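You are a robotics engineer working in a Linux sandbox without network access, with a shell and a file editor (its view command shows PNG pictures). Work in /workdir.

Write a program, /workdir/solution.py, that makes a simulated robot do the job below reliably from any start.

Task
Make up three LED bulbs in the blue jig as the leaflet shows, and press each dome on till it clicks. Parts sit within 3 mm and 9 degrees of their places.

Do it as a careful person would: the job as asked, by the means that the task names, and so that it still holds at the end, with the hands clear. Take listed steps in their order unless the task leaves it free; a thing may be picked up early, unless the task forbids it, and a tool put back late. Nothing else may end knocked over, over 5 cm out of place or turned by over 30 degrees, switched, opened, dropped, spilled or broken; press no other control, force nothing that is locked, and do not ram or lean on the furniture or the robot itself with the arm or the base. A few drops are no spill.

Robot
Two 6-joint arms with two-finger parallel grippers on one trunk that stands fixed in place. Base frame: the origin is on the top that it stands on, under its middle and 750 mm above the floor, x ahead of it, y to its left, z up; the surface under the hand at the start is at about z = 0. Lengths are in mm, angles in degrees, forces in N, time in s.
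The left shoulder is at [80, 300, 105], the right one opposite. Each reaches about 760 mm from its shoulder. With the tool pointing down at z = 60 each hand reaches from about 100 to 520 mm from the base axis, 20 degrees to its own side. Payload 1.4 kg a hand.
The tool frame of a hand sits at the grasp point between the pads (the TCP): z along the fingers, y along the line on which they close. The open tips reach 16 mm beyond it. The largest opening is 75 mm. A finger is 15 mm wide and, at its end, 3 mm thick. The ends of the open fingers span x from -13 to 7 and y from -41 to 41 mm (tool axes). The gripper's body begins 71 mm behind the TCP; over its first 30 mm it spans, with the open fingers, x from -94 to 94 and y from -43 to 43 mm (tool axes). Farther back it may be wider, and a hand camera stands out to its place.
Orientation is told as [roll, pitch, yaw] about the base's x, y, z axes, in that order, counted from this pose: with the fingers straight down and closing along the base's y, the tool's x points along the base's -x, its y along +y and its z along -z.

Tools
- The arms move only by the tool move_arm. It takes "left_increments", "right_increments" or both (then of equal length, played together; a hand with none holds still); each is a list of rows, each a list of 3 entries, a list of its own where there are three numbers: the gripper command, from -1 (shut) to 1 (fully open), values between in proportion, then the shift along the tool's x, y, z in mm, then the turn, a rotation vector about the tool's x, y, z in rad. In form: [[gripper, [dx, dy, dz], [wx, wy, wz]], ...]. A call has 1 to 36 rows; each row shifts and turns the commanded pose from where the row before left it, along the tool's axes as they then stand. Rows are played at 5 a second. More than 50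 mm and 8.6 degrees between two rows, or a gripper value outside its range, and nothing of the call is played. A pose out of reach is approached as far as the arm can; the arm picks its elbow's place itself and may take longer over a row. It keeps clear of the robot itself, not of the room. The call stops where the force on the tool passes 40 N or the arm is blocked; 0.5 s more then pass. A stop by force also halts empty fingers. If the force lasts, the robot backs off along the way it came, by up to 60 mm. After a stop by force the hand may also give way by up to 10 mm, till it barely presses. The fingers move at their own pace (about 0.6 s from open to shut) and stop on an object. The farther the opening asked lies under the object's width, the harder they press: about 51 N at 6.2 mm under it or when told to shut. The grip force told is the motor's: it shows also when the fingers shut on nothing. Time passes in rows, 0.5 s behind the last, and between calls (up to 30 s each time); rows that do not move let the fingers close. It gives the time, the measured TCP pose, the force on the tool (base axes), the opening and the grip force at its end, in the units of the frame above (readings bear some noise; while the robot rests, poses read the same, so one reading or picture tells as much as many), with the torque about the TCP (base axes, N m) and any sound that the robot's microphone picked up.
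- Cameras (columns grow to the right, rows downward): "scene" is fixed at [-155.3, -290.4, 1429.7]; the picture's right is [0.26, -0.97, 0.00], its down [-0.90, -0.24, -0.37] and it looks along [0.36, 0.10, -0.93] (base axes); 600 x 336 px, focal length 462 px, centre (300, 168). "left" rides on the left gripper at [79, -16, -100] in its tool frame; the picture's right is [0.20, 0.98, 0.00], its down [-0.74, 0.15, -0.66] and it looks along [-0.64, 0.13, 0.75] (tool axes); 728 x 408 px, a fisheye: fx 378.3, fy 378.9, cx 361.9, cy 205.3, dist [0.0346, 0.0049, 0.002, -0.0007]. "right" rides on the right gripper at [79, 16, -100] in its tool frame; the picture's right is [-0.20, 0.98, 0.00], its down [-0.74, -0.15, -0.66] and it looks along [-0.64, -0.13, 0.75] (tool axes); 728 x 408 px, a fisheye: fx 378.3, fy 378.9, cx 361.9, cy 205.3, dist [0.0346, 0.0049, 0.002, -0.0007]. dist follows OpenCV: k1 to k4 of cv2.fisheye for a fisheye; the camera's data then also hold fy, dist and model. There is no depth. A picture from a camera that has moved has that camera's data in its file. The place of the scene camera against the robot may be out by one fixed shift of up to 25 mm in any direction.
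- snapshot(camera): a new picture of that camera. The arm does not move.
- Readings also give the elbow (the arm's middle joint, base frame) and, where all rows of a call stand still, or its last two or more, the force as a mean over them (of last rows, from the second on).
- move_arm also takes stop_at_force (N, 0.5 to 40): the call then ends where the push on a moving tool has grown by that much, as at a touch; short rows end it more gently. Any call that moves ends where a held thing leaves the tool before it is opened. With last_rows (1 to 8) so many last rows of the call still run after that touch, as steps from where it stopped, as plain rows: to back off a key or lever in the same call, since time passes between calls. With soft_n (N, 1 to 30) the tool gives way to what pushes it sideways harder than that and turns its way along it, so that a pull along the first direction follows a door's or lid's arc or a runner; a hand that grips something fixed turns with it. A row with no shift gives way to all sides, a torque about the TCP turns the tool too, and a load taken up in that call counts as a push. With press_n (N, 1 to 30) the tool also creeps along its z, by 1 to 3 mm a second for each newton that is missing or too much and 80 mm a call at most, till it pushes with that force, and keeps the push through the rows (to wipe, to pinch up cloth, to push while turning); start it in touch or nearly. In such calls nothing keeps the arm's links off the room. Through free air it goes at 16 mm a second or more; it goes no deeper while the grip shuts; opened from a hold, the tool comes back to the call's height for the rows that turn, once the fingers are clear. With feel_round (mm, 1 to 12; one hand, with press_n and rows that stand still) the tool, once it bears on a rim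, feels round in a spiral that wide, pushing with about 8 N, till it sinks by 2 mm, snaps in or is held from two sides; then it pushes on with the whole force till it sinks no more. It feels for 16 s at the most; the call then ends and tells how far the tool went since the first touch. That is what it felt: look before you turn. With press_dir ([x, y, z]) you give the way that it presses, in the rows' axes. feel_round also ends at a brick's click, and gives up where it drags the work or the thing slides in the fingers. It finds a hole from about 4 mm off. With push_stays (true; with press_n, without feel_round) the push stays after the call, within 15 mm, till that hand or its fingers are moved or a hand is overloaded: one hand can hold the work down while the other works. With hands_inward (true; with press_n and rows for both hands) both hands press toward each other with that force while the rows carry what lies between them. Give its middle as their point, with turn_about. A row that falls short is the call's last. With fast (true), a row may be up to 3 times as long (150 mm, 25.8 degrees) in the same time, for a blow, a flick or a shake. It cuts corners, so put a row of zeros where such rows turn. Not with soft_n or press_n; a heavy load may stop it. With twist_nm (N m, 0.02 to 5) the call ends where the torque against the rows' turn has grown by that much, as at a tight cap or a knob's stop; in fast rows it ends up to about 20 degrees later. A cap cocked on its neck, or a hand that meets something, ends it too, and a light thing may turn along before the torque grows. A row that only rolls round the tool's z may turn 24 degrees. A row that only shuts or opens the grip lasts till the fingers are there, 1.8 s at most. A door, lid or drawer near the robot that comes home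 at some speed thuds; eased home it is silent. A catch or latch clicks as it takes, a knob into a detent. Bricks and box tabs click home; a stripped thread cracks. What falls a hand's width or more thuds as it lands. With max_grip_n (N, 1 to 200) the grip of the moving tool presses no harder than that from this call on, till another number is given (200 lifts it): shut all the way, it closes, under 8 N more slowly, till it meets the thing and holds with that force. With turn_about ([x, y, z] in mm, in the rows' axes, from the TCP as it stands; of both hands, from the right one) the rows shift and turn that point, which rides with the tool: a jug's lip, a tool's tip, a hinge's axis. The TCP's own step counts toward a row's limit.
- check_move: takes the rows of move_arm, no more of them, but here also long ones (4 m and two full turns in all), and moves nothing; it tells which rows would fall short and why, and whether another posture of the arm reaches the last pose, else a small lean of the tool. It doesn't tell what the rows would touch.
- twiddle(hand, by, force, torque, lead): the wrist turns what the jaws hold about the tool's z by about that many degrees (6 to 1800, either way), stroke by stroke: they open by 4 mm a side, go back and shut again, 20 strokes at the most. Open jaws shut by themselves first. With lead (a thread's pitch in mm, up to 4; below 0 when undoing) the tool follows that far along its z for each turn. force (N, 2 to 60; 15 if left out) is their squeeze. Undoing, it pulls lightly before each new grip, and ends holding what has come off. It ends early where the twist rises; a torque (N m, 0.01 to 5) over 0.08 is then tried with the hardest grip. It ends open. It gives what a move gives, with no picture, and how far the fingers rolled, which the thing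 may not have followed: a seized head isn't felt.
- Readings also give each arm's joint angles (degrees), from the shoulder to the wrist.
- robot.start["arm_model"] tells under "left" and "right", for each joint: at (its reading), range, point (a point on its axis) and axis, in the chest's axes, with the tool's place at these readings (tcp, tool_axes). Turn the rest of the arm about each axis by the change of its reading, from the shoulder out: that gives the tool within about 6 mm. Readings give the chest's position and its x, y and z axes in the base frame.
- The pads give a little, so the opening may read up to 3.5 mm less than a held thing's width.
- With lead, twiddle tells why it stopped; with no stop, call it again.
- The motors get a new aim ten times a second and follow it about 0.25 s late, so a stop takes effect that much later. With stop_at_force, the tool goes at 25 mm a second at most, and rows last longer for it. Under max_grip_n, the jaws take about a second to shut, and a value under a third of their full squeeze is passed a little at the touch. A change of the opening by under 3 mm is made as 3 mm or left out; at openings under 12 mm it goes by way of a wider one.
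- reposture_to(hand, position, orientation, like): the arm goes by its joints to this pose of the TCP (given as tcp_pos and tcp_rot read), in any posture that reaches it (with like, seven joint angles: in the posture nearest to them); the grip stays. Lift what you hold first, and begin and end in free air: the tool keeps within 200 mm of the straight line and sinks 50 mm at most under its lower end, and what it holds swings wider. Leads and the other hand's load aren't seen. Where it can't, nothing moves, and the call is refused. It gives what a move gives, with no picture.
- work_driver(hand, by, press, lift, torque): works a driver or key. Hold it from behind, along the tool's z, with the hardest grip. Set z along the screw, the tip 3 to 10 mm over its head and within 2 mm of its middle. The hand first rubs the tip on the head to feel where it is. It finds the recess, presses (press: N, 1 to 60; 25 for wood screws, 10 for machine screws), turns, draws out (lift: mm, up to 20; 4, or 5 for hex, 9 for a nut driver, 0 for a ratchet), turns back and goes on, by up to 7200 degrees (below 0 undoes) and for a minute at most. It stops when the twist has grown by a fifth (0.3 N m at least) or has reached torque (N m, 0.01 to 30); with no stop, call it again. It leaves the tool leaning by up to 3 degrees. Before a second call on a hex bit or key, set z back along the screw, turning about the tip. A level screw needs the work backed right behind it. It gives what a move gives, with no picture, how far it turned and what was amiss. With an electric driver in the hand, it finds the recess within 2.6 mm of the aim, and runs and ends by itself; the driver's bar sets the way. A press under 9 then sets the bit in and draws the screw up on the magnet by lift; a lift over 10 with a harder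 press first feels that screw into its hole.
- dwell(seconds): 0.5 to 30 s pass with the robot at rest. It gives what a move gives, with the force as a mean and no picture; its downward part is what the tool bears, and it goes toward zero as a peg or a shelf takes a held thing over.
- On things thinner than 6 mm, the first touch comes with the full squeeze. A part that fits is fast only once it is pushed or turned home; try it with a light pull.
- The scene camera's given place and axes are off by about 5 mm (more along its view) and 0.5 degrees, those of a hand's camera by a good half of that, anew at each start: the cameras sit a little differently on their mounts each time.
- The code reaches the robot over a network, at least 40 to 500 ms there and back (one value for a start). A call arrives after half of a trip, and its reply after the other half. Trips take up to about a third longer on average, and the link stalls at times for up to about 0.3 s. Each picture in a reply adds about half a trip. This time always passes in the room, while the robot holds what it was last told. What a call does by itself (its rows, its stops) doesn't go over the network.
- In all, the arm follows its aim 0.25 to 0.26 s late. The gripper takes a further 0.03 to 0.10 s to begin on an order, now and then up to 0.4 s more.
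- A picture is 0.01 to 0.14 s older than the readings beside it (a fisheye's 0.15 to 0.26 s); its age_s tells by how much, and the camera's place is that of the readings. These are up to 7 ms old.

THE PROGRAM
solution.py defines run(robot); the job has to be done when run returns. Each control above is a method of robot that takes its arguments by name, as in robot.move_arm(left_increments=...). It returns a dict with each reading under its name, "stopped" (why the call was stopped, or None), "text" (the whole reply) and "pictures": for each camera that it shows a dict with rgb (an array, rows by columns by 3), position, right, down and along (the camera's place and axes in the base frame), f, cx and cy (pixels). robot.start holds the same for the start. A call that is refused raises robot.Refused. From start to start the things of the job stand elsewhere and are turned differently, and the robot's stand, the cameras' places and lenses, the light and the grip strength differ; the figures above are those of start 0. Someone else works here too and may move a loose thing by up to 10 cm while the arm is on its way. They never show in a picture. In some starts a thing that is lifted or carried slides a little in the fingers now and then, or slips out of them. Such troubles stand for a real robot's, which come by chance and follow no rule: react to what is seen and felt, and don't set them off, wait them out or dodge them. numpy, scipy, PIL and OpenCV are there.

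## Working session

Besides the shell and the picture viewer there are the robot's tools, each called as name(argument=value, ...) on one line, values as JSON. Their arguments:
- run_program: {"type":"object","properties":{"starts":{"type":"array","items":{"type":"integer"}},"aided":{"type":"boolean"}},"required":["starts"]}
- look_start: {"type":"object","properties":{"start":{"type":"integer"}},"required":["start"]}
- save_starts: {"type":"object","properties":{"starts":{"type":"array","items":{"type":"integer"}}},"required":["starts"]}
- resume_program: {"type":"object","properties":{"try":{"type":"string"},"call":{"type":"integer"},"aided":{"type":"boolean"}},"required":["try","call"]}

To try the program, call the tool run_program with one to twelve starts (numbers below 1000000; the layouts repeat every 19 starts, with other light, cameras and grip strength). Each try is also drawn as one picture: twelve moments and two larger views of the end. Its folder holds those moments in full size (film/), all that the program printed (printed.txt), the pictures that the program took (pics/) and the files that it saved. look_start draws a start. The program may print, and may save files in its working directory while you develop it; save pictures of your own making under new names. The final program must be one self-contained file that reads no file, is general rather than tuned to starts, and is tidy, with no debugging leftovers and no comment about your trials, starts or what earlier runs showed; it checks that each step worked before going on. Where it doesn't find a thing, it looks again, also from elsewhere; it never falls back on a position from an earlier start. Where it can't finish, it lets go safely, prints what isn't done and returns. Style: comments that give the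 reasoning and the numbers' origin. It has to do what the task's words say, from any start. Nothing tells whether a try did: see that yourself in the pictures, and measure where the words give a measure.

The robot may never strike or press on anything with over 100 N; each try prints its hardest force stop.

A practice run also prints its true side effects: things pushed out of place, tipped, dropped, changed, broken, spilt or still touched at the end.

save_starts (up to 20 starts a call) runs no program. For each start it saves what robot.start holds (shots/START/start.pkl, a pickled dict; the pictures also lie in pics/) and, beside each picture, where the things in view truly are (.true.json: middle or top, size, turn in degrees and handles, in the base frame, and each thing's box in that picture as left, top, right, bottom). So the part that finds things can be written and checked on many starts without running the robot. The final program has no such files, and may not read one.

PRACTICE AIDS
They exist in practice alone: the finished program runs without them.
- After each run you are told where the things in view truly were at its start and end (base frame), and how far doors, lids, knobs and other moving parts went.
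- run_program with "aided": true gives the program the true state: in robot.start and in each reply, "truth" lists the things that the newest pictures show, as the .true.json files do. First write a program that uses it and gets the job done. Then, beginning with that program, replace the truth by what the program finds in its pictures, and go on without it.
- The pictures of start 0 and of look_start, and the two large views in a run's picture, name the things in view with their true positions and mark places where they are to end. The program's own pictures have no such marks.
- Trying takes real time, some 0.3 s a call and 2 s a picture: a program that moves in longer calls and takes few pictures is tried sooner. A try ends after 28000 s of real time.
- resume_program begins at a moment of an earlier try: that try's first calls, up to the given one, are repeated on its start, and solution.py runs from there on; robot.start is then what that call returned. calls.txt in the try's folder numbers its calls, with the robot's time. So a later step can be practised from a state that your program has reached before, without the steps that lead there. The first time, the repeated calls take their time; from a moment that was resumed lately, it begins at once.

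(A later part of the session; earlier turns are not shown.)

View /workdir/v/a.png

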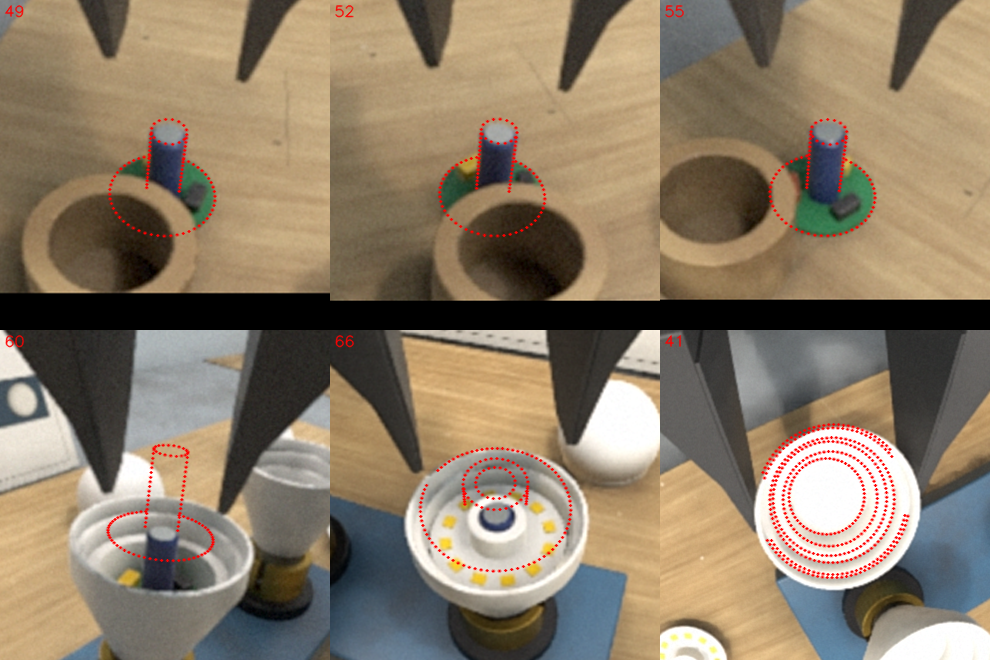

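```bash
cd /workdir && ls && wc -l src/* && cat dev/build.sh
```

```text
dev
old
pics
runs
shots
solution.py
src
start0
v
  174 src/a_geometry.py
  175 src/b_camera.py
  183 src/c_calibrate.py
  188 src/d_shapes.py
  229 src/e_find.py
  145 src/f_arm.py
  203 src/g_plan.py
  173 src/h_job.py
  317 src/i_work.py
 1787 total
#!/bin/bash
# build.sh: final file; build.sh dev: with hooks; build.sh RUN CALL: with hooks, resuming at a checkpoint
cd /workdir
if [ -z "$1" ]; then cat src/*.py | grep -v '^ *\(note\|checkpoint\)(' > solution.py
else cat src/*.py dev/hooks.py > solution.py
  if [ -n "$2" ]; then echo "RESUME=('$1',$2)" >> solution.py; fi
  if [ -n "$3" ]; then cat $3 >> solution.py; fi
fi
python3 -c "import ast;ast.parse(open('/workdir/solution.py').read())"; wc -l solution.py
```

```bash
cd /workdir && cat src/h_job.py
```

```text
# ----------------------------------------------------------------- the scene

# First looks, as (x, y inward from the arm's own base, z, heading inward, lean): between them they cover the bench
# from both sides, turn every joint for the calibration, and stay well above the tallest part (78 mm).
SURVEY = [(330, 0, 150, 0, 8), (210, -10, 140, -5, 0), (240, 0, 140, 80, 0), (330, 50, 130, 60, 12), (240, 110, 140, -75, 0),
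          (190, 170, 140, 30, 3), (250, 260, 150, 50, 7), (340, 230, 160, 20, 15), (370, 190, 135, -40, 14),
          (300, 150, 125, 10, 25), (370, 40, 150, -65, 12)]
SURVEY_RIGHT_END = [(350, -180, 150, -20, 10), (230, -220, 140, -50, 3), (240, -130, 140, 60, 0)]  # on the left is a wall


class Scene:
    """What stands where, and how the arms get about and look at it."""

    def __init__(self, robot):
        self.arms = [Arm(robot, hand) for hand in HANDS]
        self.arms[0].partner, self.arms[1].partner = self.arms[::-1]
        self.loose = []
        self.bulbs = []    # for each holder a list: the holder and the parts that are seated in it
        self.views = []    # the pictures taken since anything last moved
        self.shunned = []  # tool poses at which something went wrong
        self.grain = self.bench = self.last_seen = None

    def things(self, but=None):
        return [thing for thing in self.bench.stands + self.loose + sum(self.bulbs, []) if thing is not but]

    def missing(self, shape):
        return len(self.bulbs) - sum(thing.shape is shape for thing in self.things())

    def lose(self, part):
        self.loose.remove(part)
        self.views, self.last_seen = self.views[-3:], part.middle

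    # ---- moving about

    def parked(self, arm):
        return arm.calibration.joints(tool_pose([260, -310 * INWARD[arm.hand], 200], 0, 18))

    def at_rest(self, arm):
        return abs(arm.q - self.parked(arm)).max() < 3

    def rooms(self, but=None):
        """Each arm's room while the other is parked; changing arms costs a little."""
        return [Room(self.bench, self.things(but), arm, self.parked(arm.partner), 2.0 * self.at_rest(arm), self.shunned) for arm in self.arms]

    def route(self, arm, q, other_q):
        load = None if arm.held is None else apply(arm.held.T, arm.held.shape.skin)
        # Any loose part may have been moved, so the way leads above the tallest of them wherever it stood.
        cruise = BOARD_TOP + 10 + max([part.shape.height for part in self.loose], default=0)
        return Room(self.bench, self.things(), arm, other_q).route(q, max(arm.gap, arm.opening), load, cruise)

    def swing(self, arm, q):
        stations = self.route(arm, q, arm.partner.q)
        if stations is None:
            raise Mishap("no free way")
        arm.swing(stations)

    def park(self, arm):
        if not self.at_rest(arm):
            self.swing(arm, self.parked(arm))

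    def travel(self, arm, T):
        self.park(arm.partner)
        self.swing(arm, arm.joints(T))

    # ---- looking

    def look(self, arm):
        self.views = self.views[-39:] + [arm.look(self.grain)]
        return self.views[-1]

    def watch(self, point, distance=100.0, earlier=(), best_lean=20):
        """A list with a picture of a point `distance` beyond the fingers, from another side than the earlier views; empty if out of sight."""
        sights = [unit(view.eye - point) for view in earlier if np.linalg.norm(view.eye - point) < distance + 160]
        choices = []
        for room, heading, lean, back in product(self.rooms(), range(0, 360, 30), (0, 15, 30, 45), (0, 40, 100)):
            # 25 degrees off the tool's axis, the point shows midway between the fingertips and the picture's edge.
            eye = room.arm.calibration.mount[:3, 3]
            T = tool_pose(point, heading, lean) @ pose(p=[0.47 * (distance + back - eye[2]) - eye[0], 0, -distance - back])
            q, sight = room.arm.calibration.joints(T), unit(apply(T, eye) - point)
            if T[2, 3] > 105 and strain(q) < np.inf:
                sameness = sum(max(0, 50 - angle(sight, other)) for other in sights)
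                choices.append((strain(q) + 2 * room.surcharge + 0.2 * abs(lean - best_lean) + 0.1 * back + 0.4 * sameness, room, q))
        for _, room, q in sorted(choices, key=lambda choice: choice[0]):
            arm = room.arm
            if np.min(room.clearance([q], arm.gap)) > 15 and self.route(arm, q, self.parked(arm.partner)):
                self.park(arm.partner)
                self.swing(arm, q)
                return [self.look(arm)]
        return []

    def survey(self, higher):
        """Calibrates the arms and finds the jig and the parts."""
        for arm in self.arms[::-1]:
            s = INWARD[arm.hand]
            for x, y, z, heading, lean in SURVEY_RIGHT_END * (s > 0) + SURVEY:
                arm.swing([arm.calibration.joints(tool_pose([x, s * (y - 300), z + higher], s * heading, lean + higher / 3))])
                self.look(arm)
            arm.swing([self.parked(arm)])
        calibrate(self.views, [arm.calibration for arm in self.arms])
        note("calibrated", *[arm.calibration.values for arm in self.arms])
        self.bench = find_bench(self.views)
        if self.bench is None:
            raise Mishap("the jig was not found")
        self.bulbs, self.last_seen = [[holder] for holder in self.bench.holders], self.bench.T[:3, 3]
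        self.grain = merged_grain(self.views)
        for fallen, shape in product((False, True), PARTS):
            if self.missing(shape):
                self.loose += search(shape, self.views, self.bench, self.bench.places(), self.things(), fallen)[:self.missing(shape)]
        note("found", *["%s %s t%d %.2f" % (part.shape.name[:2], part.middle.round(), part.tilt, part.sure) for part in self.loose])

    def confirm(self, part):
        """Looks at a loose part from two more sides and measures it anew; if it isn't really there, it counts as lost."""
        views = self.watch(part.middle)
        views += self.watch(part.middle, earlier=views)
        sure, seen = settle(Thing(part.shape, part.T), views, self.bench, self.things(part))
        note("confirm", part.shape.name, sure, seen.middle, seen.tilt)
        if sure > BORNE_OUT:
            part.T, part.views = seen.T, part.views + views
        else:
            self.lose(part)
        return sure > BORNE_OUT

    def spot(self, shape, near, radius):
        """Searches the present views round a place for one missing part; tells whether a closer look bears it out."""
        around = self.bench.places()
        around = around[np.linalg.norm(around[:, :2] - near[:2], axis=1) < radius]
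        found = [part for fallen in (False, True) for part in search(shape, self.views, self.bench, around, self.things(), fallen)]
        note("spot", shape.name, near, *["%s t%d %.2f" % (part.middle.round(), part.tilt, part.sure) for part in found])
        for part in sorted(found, key=lambda part: -part.sure)[:3]:
            self.loose.append(part)
            if self.confirm(part):
                return True
        return False

    def seek(self, shape):
        """Finds one missing part, looking first round the place where one was lost and then all over the bench."""
        near = self.last_seen
        tour = sorted(apply(self.bench.T, grid((-130, 10, 150), np.arange(-490, 500, 140))), key=lambda place: np.linalg.norm(place - near))
        for place in [near] + [near + 75 * level(a) for a in range(0, 360, 120)] + tour:
            place = place * [1, 1, 0] + (BOARD_TOP + 10) * EZ
            if self.bench.bounds(place) > 0 and self.watch(place, 130.0, self.views[-2:], 0) and self.spot(shape, place, 150):
                return True
        return False

    def inspect(self, shape, seat, views):
        """Looks for a part on or just above its seat, from more sides if need be. Returns it (or None) and whether it is home."""
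        for looks_left in (2, 1, 0):
            rated = []
            for share in (0, 0.3, 0.6, 1):
                part = Thing(shape, shifted(seat.T, share * GRIPS[shape].entry * EZ))
                fit(part, views, [1.5, 1.5, 2, 3, 3, 0], seat.met)
                rated.append((seated_belief(part, views, seat.met) - 0.05 * (share > 0), part))
            sure, part = max(rated, key=lambda pair: pair[0])
            there = sure > 0.45  # seated parts rate 0.55 to 0.85, empty seats 0.35 at most
            off = np.linalg.norm(part.middle - Thing(shape, seat.T).middle)
            note("inspect", shape.name, sure, off, part.tilt)
            if (there and off < 3.5 and part.tilt < 7) or not looks_left:
                break
            views = views + self.watch(part.middle, 70.0, views)
        part.views = views
        return part if there else None, there and off < 3.5 and part.tilt < 7

    def find_pins(self, housing):
        """Turns the housing's frame so that its x runs through the pins."""
        for looks_left in range(5, -1, -1):
            degrees, lead = pin_bearing(housing, housing.views, self.things(housing))
            note("pins", wrap(bearing(housing.T[:3, 0]) + degrees, 180), lead)
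            if lead > 0.2 or not looks_left:  # wrong directions lead by 0.1 at most
                break
            housing.views = housing.views + self.watch(housing.at(8), earlier=housing.views)
        housing.T = housing.T @ pose(turn(EZ, degrees))
```

```bash
cd /workdir && cat src/i_work.py
```

```text
# ------------------------------------------------------------------- the job

ARRIVAL = 15.0  # mm above the first possible touch at which a part arrives from a swing
HOVER = 6.0     # and at which it is lined up
STEP = 8.0      # mm by which the command runs ahead of a sinking part; blocked, that makes a push of about 4 N
HOME = 3.0      # mm within which a part counts as down on its seat; the lowest ledge that it can catch on is 6 mm up
# Where a part is aimed, in mm outward and sideways from its seat. The fits have about 1 mm of play. A hand that is blocked
# skids outward, which helps a part in only if it touches on the inner side.
AIMS = ((-1.4, 0), (-2.2, -0.4), (-0.4, 0.4), (-1.4, -1.3), (-1.4, 1.3), (0.6, 0))
TWISTS = (6, 6, 6, -12, -12, -6, -6)  # steps in degrees by which a housing feels for the slots, which forgive about 4


class Carry:
    """One arm carries out one transfer."""

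    def __init__(self, scene, plan):
        self.scene, self.plan, self.arm, self.shape = scene, plan, plan.arm, plan.part.shape
        self.grip, self.returning = GRIPS[self.shape], False

    def part(self):
        """The held part as it stands in the room."""
        return Thing(self.shape, self.arm.tool @ self.arm.held.T)

    def tool_for(self, T):
        return T @ inverse(self.arm.held.T)

    def height(self, home):
        return self.part().T[2, 3] - home[2, 3]

    def holding(self):
        return self.arm.held is not None and abs(self.arm.gap - self.plan.grasp.width + 1) < 4

    def take(self):
        scene, arm, part = self.scene, self.arm, self.plan.part
        arm.opening = self.plan.grasp.opening
        scene.travel(arm, backed_off(self.plan.take))
        view, seen = scene.look(arm), Thing(self.shape, part.T)
        fit(seen, [view], [2, 2, 0.5, 1, 1, 1], scene.things(part))
        sure = belief(seen, [view], scene.things(part))
        note("take", self.shape.name, arm.hand, self.plan.grasp.lean, part.middle, part.tilt, nudge_from(part.T, seen.T), sure)
        if sure < 0.45:
            scene.confirm(part)
            raise Mishap("the %s is not where it was" % self.shape.name)
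        T = seen.T @ inverse(part.T) @ self.plan.take
        arm.ease([backed_off(T, 4)], pace=5.0)
        if arm.reach(T, within=1.6) > 4:
            raise Mishap("the fingers met something")
        arm.grip(0, self.grip.force)
        note("gap", arm.gap, self.plan.grasp.width, nudge_from(T, arm.tool))
        scene.lose(part)
        scene.views = []
        # The fingers push the part to the middle between them.
        T = inverse(arm.tool) @ seen.T
        arm.held = Thing(self.shape, shifted(T, -apply(T, self.plan.grasp.height * EZ)[1] * EY))
        if not self.holding():
            raise Mishap("the fingers missed the %s" % self.shape.name)
        arm.ease([shifted(arm.tool, 18 * EZ)], pace=5.0)

    def study(self, others=()):
        """Takes a picture and measures how the part sits in the fingers, where it may have slid or swung."""
        arm = self.arm
        view, axes = arm.look(self.scene.grain), arm.tool[:3, :3]
        if not self.holding():
            raise Mishap("the %s slipped out" % self.shape.name)
        part = self.part()
        fit(part, [view], [0.6, 0.4, 0.6, 0.3, 0.3 if self.shape is DOME else 0.8, 0.3], others, (4, 3, 2, 1.5), axes)
        # One picture tells little about distance, so it has to favour another hold clearly.
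        rated = [(edge_belief(part, [view], others) + 0.14, part)]
        for slide, swing in product((0, 4, 8), (0, -12, 12)):
            part = Thing(self.shape, shifted(turned(self.part().T, turn(axes[:, 1], swing), apply(arm.tool, PINCH)), -slide * EZ))
            fit(part, [view], [2.5, 0.5, 2.5, 0.3, 6, 0.3], others, axes=axes)
            rated.append((edge_belief(part, [view], others), part))
        part = max(rated, key=lambda pair: pair[0])[1]
        note("held", nudge_from(arm.held.T, inverse(arm.tool) @ part.T), np.array([pair[0] for pair in rated]))
        arm.held.T = inverse(arm.tool) @ part.T
        return view

    def move_over(self, T, height, touching=True):
        self.arm.ease([self.tool_for(shifted(T, height * EZ))], pace=2.5, touching=touching)

    def lower(self, home):
        """Lowers the part step by step, trying elsewhere if it meets something; tells whether it got home."""
        outward, twists = bearing(home[:3, 3] - arm_base(self.arm.hand)), list(TWISTS)
        for k, (out, aside) in enumerate(AIMS):
            # Rubbing would only drag the housing along, since it rocks in its holder. So the part is lifted off between tries.
            offset = out * level(outward) + aside * level(outward + 90)
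            if k:
                self.move_over(shifted(home, offset), self.height(home) + 5.5, touching=False)
            for _ in range(16):
                aim = max(self.height(home) - STEP, 0)
                self.move_over(shifted(home, offset), aim)
                height = self.height(home)
                note("  push", k, len(twists), nudge_from(home, self.part().T))
                if height < HOME:
                    self.move_over(shifted(home, offset), -3)
                    return True
                if height - aim > HOME:
                    if not (self.shape is HOUSING and 7 < height < 13.5 and twists):  # the pins rest on the holder 11 mm above home
                        break
                    home = home @ pose(turn(EZ, twists.pop(0)))
        return False

    def let_go(self):
        self.arm.grip(self.plan.grasp.opening)
        self.arm.held = None
        self.arm.ease([backed_off(self.arm.tool)], pace=6.0)

    def set_down(self, T):
        """Puts the part down on the bench at T and finds where it has come to rest."""
        scene, arm = self.scene, self.arm
        scene.travel(arm, self.tool_for(shifted(T, ARRIVAL * EZ)))
        self.study()
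        arm.reach(self.tool_for(shifted(T, HOVER * EZ)), within=3.0, tries=2)
        self.move_over(T, -1.5)
        scene.last_seen = self.part().middle
        self.let_go()
        scene.look(arm)
        scene.spot(self.shape, scene.last_seen, 50)

    def put_back(self):
        """Returns the part to where it was; at a second try with the hand as it took it, which is sure to be within reach."""
        T = self.plan.take @ self.arm.held.T if self.returning else self.plan.part.T
        self.returning, floor = True, self.plan.part.T[2, 3] - lowest(self.shape, self.plan.part.T[:3, :3])
        self.set_down(pose(T[:3, :3], [*T[:2, 3], floor + lowest(self.shape, T[:3, :3])]))

    def line_up(self, home, nest):
        """Brings the part just above its seat, measuring both in the same picture; returns the seat's pose."""
        view = self.study([nest])
        fit(nest, [view], [1, 1, 0, 0, 0, 0], [self.part()], reaches=(4, 3, 2, 1.5))
        note("  nest", nest.T[:2, 3] - home[:2, 3], np.array(support(nest, [view], [self.part()])))
        home = pose(home[:3, :3], [*nest.T[:2, 3], home[2, 3]])
        self.arm.reach(self.tool_for(shifted(home, (self.grip.entry + HOVER) * EZ)), within=2.5, tries=3)
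        return home

    def press_home(self):
        """Presses the dome ever harder till it clicks; a push fit takes up to about 25 N."""
        arm = self.arm
        for _ in range(3):
            start = arm.tool
            for force in range(5, 36, 3):
                # Gear play lets the reading sink by up to 12 mm; more means that the dome slides through the fingers.
                if arm.clicked or start[2, 3] - arm.tool[2, 3] > 14:
                    break
                arm.press(force, arm.held.at(0))
                note("  press", force, nudge_from(start, arm.tool), arm.clicked)
            arm.press(0, arm.held.at(0))
            if arm.clicked:
                return
            # Let go, it settles square on its seat.
            arm.grip(FULL_GAP)
            arm.reach(start, within=2.0)
            arm.grip(0, self.grip.force)

    def insert(self):
        """Puts the part into its bulb and lets go of it."""
        arm, home, bulb = self.arm, self.plan.part_at, self.plan.goal.met
        nest, above = Thing(bulb[:2][-1].shape, bulb[:2][-1].T), self.grip.entry + ARRIVAL
        self.scene.travel(arm, self.tool_for(shifted(home, above * EZ)))
        arm.clicked = False
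        for _ in range(3):
            home = self.line_up(home, nest)
            if self.lower(home):
                break
            self.move_over(home, above)
        else:
            raise Mishap("the %s did not go in" % self.shape.name)
        if self.shape is DOME:
            self.press_home()
        self.let_go()


class Job:
    def __init__(self, robot):
        self.scene, self.carry = Scene(robot), None
        self.vain_searches = dict.fromkeys(PARTS, 0)

    def seats(self, shape):
        """A goal for each holder that is ready for this kind of part. The holders' slots run along the jig."""
        grip, R = GRIPS[shape], self.scene.bench.T[:3, :3] @ turn(EZ, 90)
        return [Goal(pose(R, bulb[0].at(grip.seat)), grip.entry + ARRIVAL, bulb, keyed=shape is HOUSING)
                for bulb in self.scene.bulbs if len(bulb) == PARTS.index(shape) + 1]

    def free_spots(self, part):
        """Poses on the bare board with room for the hand, nearest the jig first."""
        bench = self.scene.bench
        spots = apply(bench.T, grid(np.arange(-75, 170, 40), np.arange(-400, 401, 50), BOARD_TOP))
        room = np.min([thing.distance(spots + 8 * EZ) for thing in self.scene.things(part)], 0)
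        spots = spots[(room > 50) & (bench.distance(spots + 60 * EZ) > 45) & (np.linalg.norm(spots - part.middle, axis=1) > 50 * (part.tilt < 6))]
        return [pose(p=spot) for spot in sorted(spots, key=lambda spot: np.linalg.norm(spot - bench.T[:3, 3]))]

    def detour(self, part, seats):
        """A transfer to a place on the board from which the part can go on: upright if that is possible, else lying."""
        shape, rooms, spots = part.shape, self.scene.rooms(), self.free_spots(part)
        tilts = (0,) if shape is HOUSING or part.tilt < 50 else (0, 20, -20, 40, -40)  # from there a flat part drops upright
        upright = []
        for T in spots:
            onward = best_transfer(self.scene.rooms(part), Thing(shape, T), [Goal(goal.T, goal.lift, goal.met) for goal in seats])
            if onward:
                upright.append(Goal(T, tilts=tilts, cost=onward.cost))
            if len(upright) == 12:
                break
        plan = best_transfer(rooms, part, upright) if upright else None
        lying = [Goal(T, tilts=(FALLEN[shape], -FALLEN[shape]), cost=0.01 * np.linalg.norm(T[:3, 3] - upright[0].T[:3, 3]))
                 for T in spots if upright and part.tilt > 50]
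        while lying and not plan:
            plan = best_transfer(rooms, part, lying)
            if not plan:
                break
            lying.remove(plan.goal)
            if not best_transfer(self.scene.rooms(part), Thing(shape, plan.part_at), upright):
                plan = None
        return plan

    def next_transfer(self, shape):
        scene, seats = self.scene, self.seats(shape)
        # Far parts go first: only one arm reaches them, and they should get the holder on that side.
        parts = sorted((part for part in scene.loose if part.shape is shape), key=lambda part: -abs(part.middle[1]))
        for part in parts:
            if part.tilt < 6:
                if shape is HOUSING:
                    scene.find_pins(part)
                plan = best_transfer(scene.rooms(), part, seats)
                if plan:
                    return plan
        for part in parts:
            plan = self.detour(part, seats)
            if plan:
                return plan
        for part in parts:
            scene.confirm(part)
        raise Mishap("no %s within reach" % shape.name)

    def take_stock(self, shape, seat, views, fastened):
        """Counts a part as seated if the pictures show it so, as loose if they show it askew; tells whether they show it."""
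        part, home = self.scene.inspect(shape, seat, views)
        if home and fastened:
            seat.met.append(part if shape is HOUSING else Thing(shape, seat.T))
        elif part:
            self.scene.loose.append(part)
        return part is not None

    def find_lost(self, shape):
        """Looks for all that is missing of the parts still to come, since the hand could run into them."""
        scene = self.scene
        for seat in self.seats(shape):
            if scene.missing(shape) and np.linalg.norm(seat.T[:2, 3] - scene.last_seen[:2]) < 70:
                self.take_stock(shape, seat, scene.watch(seat.T[:3, 3], 90.0), fastened=shape is not DOME)
        for kind in PARTS[PARTS.index(shape):]:
            needed = kind is shape and not any(part.shape is shape for part in scene.loose)
            while scene.missing(kind) and self.vain_searches[kind] < 1 + 2 * needed:
                self.vain_searches[kind] += not scene.seek(kind)

    def advance(self, shape):
        """Brings one part of this kind a step nearer to its seat."""
        self.find_lost(shape)
        if not self.seats(shape):
            return
        plan = self.next_transfer(shape)
        note("PLAN", shape.name, plan.arm.hand, plan.cost, "lean", plan.grasp.lean, "h", plan.grasp.height, plan.part.middle, plan.part.tilt, "->", plan.part_at[:3, 3], angle(plan.part_at[:3, 2], EZ))
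        self.carry = Carry(self.scene, plan)
        self.carry.take()
        if plan.goal.met:
            self.carry.insert()
            self.scene.last_seen = plan.part_at[:3, 3]
            self.take_stock(shape, plan.goal, [self.scene.look(plan.arm)], fastened=shape is not DOME or plan.arm.clicked)
        else:
            self.carry.set_down(plan.part_at)
        self.carry = None
        checkpoint(self)

    def recover(self):
        """After a mishap: puts back what is still held, and leaves the hand empty and clear."""
        if self.carry is None:
            return
        carry, arm = self.carry, self.carry.arm
        self.scene.shunned += [carry.plan.take, carry.plan.put]
        if arm.held is not None:
            self.scene.last_seen = carry.part().middle
        if carry.holding():
            arm.ease([shifted(arm.tool, 25 * EZ)], pace=5.0)
        if carry.holding():
            carry.put_back()
        else:
            carry.let_go()
        self.carry = None

    def attempt(self, step, *arguments):
        try:
            self.recover()
            step(*arguments)
        except Mishap as mishap:
            print("Setback:", mishap)

    def work(self):
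        scene = self.scene
        for higher in (0, 15, 30):
            if scene.bench is None:
                self.attempt(scene.survey, higher)
                checkpoint(self)
        if scene.bench is None:
            print("Not done: no bulb was made.")
            return
        for shape in PARTS:
            for _ in range(15):
                if self.seats(shape):
                    self.attempt(self.advance, shape)
        for arm in 2 * scene.arms:
            self.attempt(scene.park, arm)
        for name, bulb in zip(("left", "middle", "right"), scene.bulbs):
            if len(bulb) <= len(PARTS):
                print("Not done: the %s bulb lacks its %s." % (name, ", ".join(shape.name for shape in PARTS[len(bulb) - 1:])))


def run(robot):
    Job(robot).work()
```

```bash
cd /workdir && cat src/g_plan.py src/f_arm.py
```

```text
# ------------------------------------------------------------------ planning

def hand_balls(hand, gap):
    """The hand as balls (x, y, z, radius) in tool axes; all but the fingers have some millimetres to spare."""
    balls = []
    for z in (13.5, 9, 4, -2, -8, -15, -22, -30, -42, -52):
        x0, x1, thick = (np.interp(-z, -FINGER[:, 0], FINGER[:, k]) for k in (1, 2, 3))
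        for x in np.linspace(x0, x1, 3 if z > 0 else 6):
            balls += [(x, side * (gap / 2 + t), z, 0) for side in (1, -1) for t in (0, thick)]
    balls += [(x, y, -73, 20) for x in np.linspace(-80, 7, 5) for y in (-40, -14, 14, 40)]  # the fingers' carriage
    balls += [(-44, 0, z, 38) for z in (-105, -135, -166)]                                  # the motor
    balls += [(88, 17 * INWARD[hand], -110, 27), (55, 10 * INWARD[hand], -135, 18), (20, 0, -150, 18)]  # the camera on its stalk
    return np.array(balls, float)


def link_balls(arm, q):
    """The links from the elbow to the wrist as balls in the room."""
    _, elbow, fore, wrist = apply(arm.calibration.foot, links(arm.hand, q + arm.calibration.values[:6])[1])
    return np.c_[np.r_[np.linspace(elbow, fore, 6), [(fore + wrist) / 2, wrist]], np.full(8, 46.0)]


def placed(T, balls):
    return np.c_[apply(T, balls[:, :3]), balls[:, 3]]


def rod_distance(points, a, b):
    t = np.clip((points - a) @ (b - a) / np.dot(b - a, b - a), 0, 1)
    return np.linalg.norm(points - a - t[..., None] * (b - a), axis=-1)


# Degrees by which a swing may turn the shoulder, which lifts the hand, and the elbow, which takes it out from the arm's base.
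LIFTS = [np.array([0, shoulder, elbow, 0, 0, 0]) for shoulder, elbow in ((0, 0), (6, 0), (13, 0), (22, 0), (34, 0), (0, 18), (8, 30))]


class Room:
    """What one arm has to keep clear of. `shunned` are tool poses at which something went wrong before."""

    def __init__(self, bench, things, arm, other_q, surcharge=0.0, shunned=()):
        self.bench, self.things, self.arm, self.surcharge, self.shunned = bench, things, arm, surcharge, shunned
        other = arm.partner
        self.other = np.r_[link_balls(other, other_q), placed(other.calibration.tool(other_q), hand_balls(other.hand, FULL_GAP)[-26:])]
        self.other_tcp = other.calibration.tool(other_q)[:3, 3]

    def gaps(self, balls, things):
        """For each set of balls, the least gap to these things."""
        points, least = balls[..., :3], np.full(balls.shape[:-1], 50.0)
        for thing in things:
            near = np.sum((points - thing.middle) ** 2, -1) < 110 ** 2
            least[near] = np.minimum(least[near], thing.distance(points[near]) - balls[near][:, 3])
        return least.min(-1)

    def clearance(self, path, gap, load=None, met=()):
        """For joint angles along a path: the gap to the ground and the things `met` on purpose, and the gap to all else."""
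        arm, own = self.arm, hand_balls(self.arm.hand, gap)
        if load is not None:
            own = np.r_[own, np.c_[load, np.zeros(len(load))]]
        balls = np.array([np.r_[placed(arm.calibration.tool(q), own), link_balls(arm, q)] for q in path])
        points, radii = balls[..., :3], balls[..., 3]
        close = np.minimum((self.bench.distance(points) - radii).min(-1), self.gaps(balls, met))
        rest = np.minimum(self.bench.bounds(points), np.linalg.norm(points[..., :2], axis=-1) - 60)  # the trunk's mast
        for hand in HANDS:
            rest = np.minimum(rest, rod_distance(points, arm_base(hand) * [1, 1, 0], arm_base(hand)) - 70)
        rest = np.minimum(rest, np.linalg.norm(points - self.other_tcp, axis=-1) - 50) - radii
        coarse = balls[:, ::-1][:, :len(own) + 8 - 200]
        for k, q in enumerate(path):  # the hand against its own upper arm
            shoulder, elbow = links(arm.hand, q)[1][:2]
            rest[k, :-8] = np.minimum(rest[k, :-8], rod_distance(points[k, :-8], shoulder, elbow) - 48 - radii[k, :-8])
        to_other = np.linalg.norm(coarse[..., None, :3] - self.other[:, :3], axis=-1) - coarse[..., 3:] - self.other[:, 3]
        rest = np.minimum(rest.min(-1), to_other.min((1, 2)) - 10)
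        return close, np.minimum(rest, self.gaps(balls, [thing for thing in self.things if thing not in met]))

    def route(self, goal, gap, load=None, cruise=0.0):
        """Stations for a swing to these joint angles, lifted to pass over things and above the height `cruise`. None if there is no way."""
        start, best = self.arm.q, (-np.inf, None)
        tips = np.r_[hand_balls(self.arm.hand, gap)[:12, :3], np.zeros((0, 3)) if load is None else load]
        ends = [self.arm.calibration.tool(q)[:3, 3] for q in (start, goal)]
        at_ends = np.minimum(*self.clearance([start, goal], gap, load))
        for up, down in sorted(product(LIFTS, repeat=2), key=np.sum):
            stations = [start, start - up, goal - down, goal]
            path = np.vstack([np.linspace(a, b, int(abs(b - a).max() / 2.5) + 2)[1:] for a, b in zip(stations, stations[1:])])
            if min(map(joint_room, path)) < min(0.5, joint_room(start)):
                continue
            # The arm cuts corners and trails, so the margin grows with the distance from either end.
            tools = np.array([self.arm.calibration.tool(q) for q in path])
            away = np.linalg.norm(tools[:, None, :3, 3] - ends, axis=-1)
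            slack = np.min(np.minimum(*self.clearance(path, gap, load)) - np.minimum((at_ends - 2 + 0.3 * away).min(1), 22))
            lowest_point = (tools[:, 2, :3] @ tips.T).min(1) + tools[:, 2, 3]
            slack = min(slack, max(np.min(lowest_point - np.minimum(0.7 * away.min(1), cruise)) / 5, -5))
            if slack > best[0]:
                best = (slack, stations[1:])
            if slack >= 0:
                break
        return best[1] if best[0] > -10 else None


class Grip:
    """How a kind of part is held and put in."""

    def __init__(self, heights, force, seat, entry):
        self.heights, self.force = heights, force  # mm up its axis: the usual place, then one for a part that has fallen over
        self.seat = seat    # mm of its origin above the holder's when it is home
        self.entry = entry  # mm above that at which it first can touch


GRIPS = {HOUSING: Grip((56.0, 11.0), 35.0, 8.0, 18.0),  # by the short cylinder under its rim, or by its cap
         DRIVER: Grip((18.0, 22.0), 28.0, 48.0, 26.0),  # by its post, above the small components
         PLATE: Grip((9.3, 1.0), 35.0, 61.0, 14.3),     # by its boss, the tips just off the LEDs, or by its rim
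         DOME: Grip((16.0, 18.2), 40.0, 68.0, 6.0)}     # by its equator, firmly enough to be pressed home in this hold
BACK_OFF = 42.0  # mm from the grasp at which the open tips are clear of any part
HEADINGS = range(0, 360, 15)


class Grasp:
    """A way to hold a part: `height` mm up its axis, the fingers leaning against that axis by `lean`."""

    def __init__(self, shape, height, lean):
        self.shape, self.height, self.lean = shape, height, lean
        radii = np.arange(0, shape.radius + 1, 0.2)
        near = np.stack(np.broadcast_arrays(radii[:, None], 0.0, height + np.array([-1.0, 0.0, 5.0])), -1)
        self.width = 2 * radii[(shape.distance(near) < 0.2).any(1)].max()
        self.opening = min(self.width + 18, FULL_GAP)

    def tool(self, T, heading):
        """The tool's pose on a part at T."""
        return T @ tool_pose(self.height * EZ, heading, self.lean) @ pose(p=-PINCH)


def backed_off(T, by=BACK_OFF):
    """The tool drawn back between its own axis and the vertical."""
    return shifted(T, by * unit(EZ - T[:3, 2]))


def strain(q):
    """A cost for working at these joint angles, infinite near a joint's stop or with the elbow nearly straight."""
    if joint_room(q) < 3 or q[2] < 32:
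        return np.inf
    return max(0, 15 - joint_room(q)) * 0.5 + max(0, 60 - q[2]) * 0.2 + abs(q[5]) * 0.03 + abs(q[4] - 90) * 0.05


def visit_cost(room, grasp, T, lift, met):
    """Cost of coming to a grasp at T and leaving it, one way with the part lifted by `lift`; infinite if it would touch."""
    if T[2, 2] > -0.45 or abs(T[2, 1]) > 0.45:
        return np.inf
    path = []
    for way in (T, backed_off(T), shifted(T, lift * EZ), backed_off(T, BACK_OFF / 2)):
        path.append(room.arm.calibration.joints(way))
        if strain(path[-1]) == np.inf:
            return np.inf
    close, rest = room.clearance(path, grasp.opening, met=met)
    if min(close[[0, 1, 3]]) < 0.8 or rest.min() < 3:
        return np.inf
    failures = sum(distance < 25 and degrees < 20 for distance, degrees in (apart(T, other) for other in room.shunned))
    return max(map(strain, path)) + max(0, 16 - rest.min()) + max(0, 2 - close[0]) + 8 * failures


class Goal:
    """Where a part is to go: its pose, about whose z it may be turned unless `keyed`, and what it meets there."""

    def __init__(self, T, lift=15.0, met=(), keyed=False, tilts=(0,), cost=0.0):
        self.T, self.lift, self.met, self.keyed, self.tilts, self.cost = T, lift, met, keyed, tilts, cost

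    def poses(self, shape):
        """Each allowed pose as (heading of the tool on the part, the part's pose)."""
        for heading, tilt in product(HEADINGS, self.tilts):
            R = turn(level(heading + 90), tilt)
            yield heading, self.T @ pose(R, lowest(shape, R) * EZ - shape.height / 2 * R[:, 2] * [1, 1, 0])


class Transfer:
    """One arm takes a part with a grasp at the tool pose `take`, and sets it down with the tool at `put`."""

    def __init__(self, cost, arm, part, grasp, take, put, goal):
        self.cost, self.arm, self.part, self.grasp, self.take, self.put, self.goal = cost, arm, part, grasp, take, put, goal
        self.part_at = put @ inverse(take) @ part.T


def best_transfer(rooms, part, goals):
    """The cheapest way to bring a part to one of these goals in one grasp, or None."""
    fallen, best = part.tilt > 50, None
    # At a lean of 10 to 15 degrees the fingertips are right under the wrist, so a push does not make them skid.
    # Beyond 30 the seat is also out of the camera's sight.
    leans = range(-130, 140, 10) if fallen else range(-10, 40, 10) if goals[0].met else range(-40, 70, 10)
    leans = sorted(leans, key=lambda lean: abs(lean - 16))
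    # Headings count from the way the part leans, unless its pins set them.
    frame = part.T if part.tilt < 5 or goals[0].keyed else part.T @ pose(turn(EZ, bearing(part.T[2, :3])))
    touched = [part] + [thing for thing in rooms[0].things if thing.distance(apply(part.T, part.shape.skin)).min() < 2.5]
    for height, lean, room in product(GRIPS[part.shape].heights[:1 + fallen], leans, rooms):
        cost = (0.0 if fallen else 0.15 * abs(lean - 16)) + room.surcharge
        if best and cost > best.cost:
            continue
        grasp = Grasp(part.shape, height, lean)
        takes = {h: visit_cost(room, grasp, grasp.tool(frame, h), 15.0, touched) for h in HEADINGS}
        for goal in goals:
            if cost + goal.cost + min(takes.values()) >= (best.cost if best else np.inf):
                continue
            for heading, T in goal.poses(part.shape):
                h = min((heading, (heading + 180) % 360) if goal.keyed else HEADINGS, key=takes.get)
                total = cost + goal.cost + takes[h] + 0.1 * angle(T[:3, 2], EZ) * (T[2, 2] > 0.5)
                if total < (best.cost if best else np.inf):
                    total += visit_cost(room, grasp, grasp.tool(T, heading), goal.lift, [*goal.met, part])
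                    if total < (best.cost if best else np.inf):
                        best = Transfer(total, room.arm, part, grasp, grasp.tool(frame, h), grasp.tool(T, heading), goal)
    return best


# ------------------------------------------------------------------ motion
# Friction holds each joint till its command leads by about half a degree, and then it slips by as much. A command
# that trembles from row to row by a little more than that keeps the joints sliding: they follow its mean, and a
# chamfer can guide a part. When the tremor fades they come to rest within about 0.1 degrees.

TREMOR = np.array([0.38, 1.05, -1.05, 0.75, 0.6, 0.6])      # degrees; the signs make it nearly cancel at the fingertips
GEAR_PLAY = np.array([0.15, 0.02, 0.03, 0.04, 0.04, 0.04])  # degrees by which a link trails its motor
STIFFNESS = np.array([80.0, 80, 80, 10, 10, 10])            # N m per rad, from pressing the shut fingers on the board
FULL_GAP = 75.0
PINCH = np.array([1.5, 0.0, 9.0])  # the spot on the pads that meets a part's axis (tool axes)


class Mishap(Exception):
    """A step did not go as planned; the job looks again and tries anew."""


class Arm:
    """Moves one arm in true coordinates: calibration, friction and gear play are allowed for here."""

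    def __init__(self, robot, hand):
        self.robot, self.hand = robot, hand
        self.calibration, self.correction = Calibration(hand, robot.start), pose()
        # The robot takes only steps, so its command is known only by reckoning; `doubt` is how little that is trusted.
        self.q = self.command = joints_for(hand, read_pose(robot.start, hand))
        self.doubt, self.play = 0.8, np.zeros(6)
        self.opening, self.held, self.partner, self.clicked = FULL_GAP, None, None, False
        self.read(robot.start)

    def read(self, reply):
        q = joints_for(self.hand, read_pose(reply, self.hand))
        q = self.q if q is None else q
        self.play = np.clip(self.play - (q - self.q), -GEAR_PLAY, GEAR_PLAY)
        self.q, self.gap = q, reply[self.hand + "_finger_gap"]
        self.listen(reply)

    def listen(self, reply):
        self.clicked |= any(word in str(reply.get("heard", "")) for word in ("snap", "click"))

    def tool_at(self, q):
        return self.correction @ self.calibration.tool(q)

    @property
    def tool(self):
        return self.tool_at(self.q + self.play)

    def slopes(self, q, point):
        """How a point that rides on the tool moves with each joint, in mm per degree."""
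        return np.array([apply(self.tool_at(q + 0.01 * e), point) - apply(self.tool_at(q), point) for e in np.eye(6)]).T / 0.01

    def joints(self, T):
        """Joint angles for a pose; if the wrist would come to its stops, the fingertips still get there."""
        q = self.calibration.joints(inverse(self.correction) @ T)
        if joint_room(q) >= 1.5:
            return q
        q = np.clip(self.command if q is None else q, JOINT_RANGE[:, 0] + 1.5, JOINT_RANGE[:, 1] - 1.5)
        for _ in range(5):
            short = apply(T, PINCH) - apply(self.tool_at(q), PINCH)
            q = q + np.r_[np.clip(np.linalg.solve(self.slopes(q, PINCH)[:, :3], short), -8, 8), 0, 0, 0]
        if joint_room(q) < -1 or np.linalg.norm(short) > 1:
            raise Mishap("out of reach")
        return q

    def send(self, commands, **options):
        """Plays commanded joint angles, one a row."""
        rows, at = [], forward(self.hand, self.command)
        commands = np.clip(commands, JOINT_RANGE[:, 0], JOINT_RANGE[:, 1])
        for q in commands:
            goal = forward(self.hand, q)
            distance, degrees = apart(at, goal)
            parts = int(max(distance / 48, degrees / 8.3)) + 1
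            for T in [blend(at, goal, k / parts) for k in range(1, parts + 1)]:
                step, at = inverse(at) @ T, T
                rows.append([2 * self.opening / FULL_GAP - 1, step[:3, 3].tolist(), rotvec(step[:3, :3]).tolist()])
        for first in range(0, len(rows), 36):
            try:
                reply = self.robot.move_arm(**{self.hand + "_increments": rows[first:first + 36]}, **options)
                self.read(reply)
                trouble = reply["stopped"] or next((key for key in reply if "out of reach" in key), None)
            except self.robot.Refused as refusal:
                trouble = str(refusal)
            if trouble:  # the command then lies somewhere within friction's reach of the readings
                self.command, self.doubt = self.q, 1.0
                raise Mishap(trouble)
        self.command = commands[-1]

    def ease(self, poses, pace=3.0, vigour=1.0, touching=False):
        """Straight through these tool poses at about `pace` mm a row, trembling."""
        path, at = [], self.tool_at(self.command)
        for T in poses:
            distance, degrees = apart(at, T)
            count = int(max(distance, 2 * degrees) / pace) + 1
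            path, at = path + [self.joints(blend(at, T, k / count)) for k in range(1, count + 1)], T
        sizes = np.r_[np.full(len(path), vigour), np.linspace(vigour, 0.3, 6)[1:], 0]
        self.send(np.array(path + path[-1:] * 6) + np.outer(sizes * (-1) ** np.arange(len(sizes)), TREMOR))
        self.play = np.zeros(6)
        if not touching:  # in free air the joints have come to rest on the true command
            self.command = self.command + self.doubt * np.clip(self.q - self.command, -1.5 * self.doubt, 1.5 * self.doubt)
            self.doubt = max(0.6 * self.doubt, 0.4)

    def reach(self, T, within, tries=4):
        """Eases the fingertips to their place at T, again and more briskly till they are `within` so many mm; returns the miss."""
        for k in range(tries):
            self.ease([T], pace=5.0, vigour=1 + 0.15 * k)
            miss = np.linalg.norm(apply(self.tool, PINCH) - apply(T, PINCH))
            note("    reach", nudge_from(T, self.tool), miss, self.command - self.q)
            if miss < within:
                break
            self.doubt = max(self.doubt, min(miss / 6, 1.0))
        return miss

    def press(self, force, point):
        """Presses straight down at a point on the tool: each joint is led by what its share of the load bends it."""
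        levers = -np.degrees(self.slopes(self.q, point)[2]) / 1000
        self.send(np.linspace(self.command, self.q + np.degrees(force * levers / STIFFNESS), 4)[[1, 2, 3, 3]])

    def swing(self, stations, pace=35.0):
        """Through these joint angles by even turns of all joints, starting and ending gently."""
        self.correction, self.doubt = pose(), max(self.doubt, 0.6)
        stations = np.array([self.command] + list(stations))
        poses = [forward(self.hand, q) for q in stations]
        lengths = [max(apart(A, B)[0], 5 * apart(A, B)[1], 5 * abs(b - a).max(), 1e-3)
                   for A, B, a, b in zip(poses, poses[1:], stations, stations[1:])]
        along = np.r_[0, np.cumsum(lengths)]
        speeds = np.r_[0.3, 0.7, np.ones(int(along[-1] / pace)), 0.7, 0.3, 0]
        self.send(np.array([np.interp(np.cumsum(speeds) / speeds.sum() * along[-1], along, q) for q in stations.T]).T)

    def grip(self, opening, force=200.0):
        """Opens or shuts. Moving fingers shake loose a joint that is about to slip, so all are first put at ease."""
        self.send([self.q])
        self.opening = opening
        self.send([self.command] * 2, max_grip_n=force)

    def look(self, board_grain=None):
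        reply = self.robot.snapshot(camera=self.hand)
        picture = reply["pictures"][self.hand]
        self.listen(reply)
        # The camera's given place is a second reading of the joints, with noise of its own.
        again = joints_for(self.hand, camera_pose(picture) @ inverse(self.calibration.given_mount))
        view = View(picture, self.calibration, (self.q if again is None else (self.q + again) / 2) + self.play, self.gap)
        if board_grain is not None:
            localise(view, board_grain)
            self.correction = view.T @ inverse(self.calibration.tool(self.q + self.play) @ self.calibration.mount)
        return view
```

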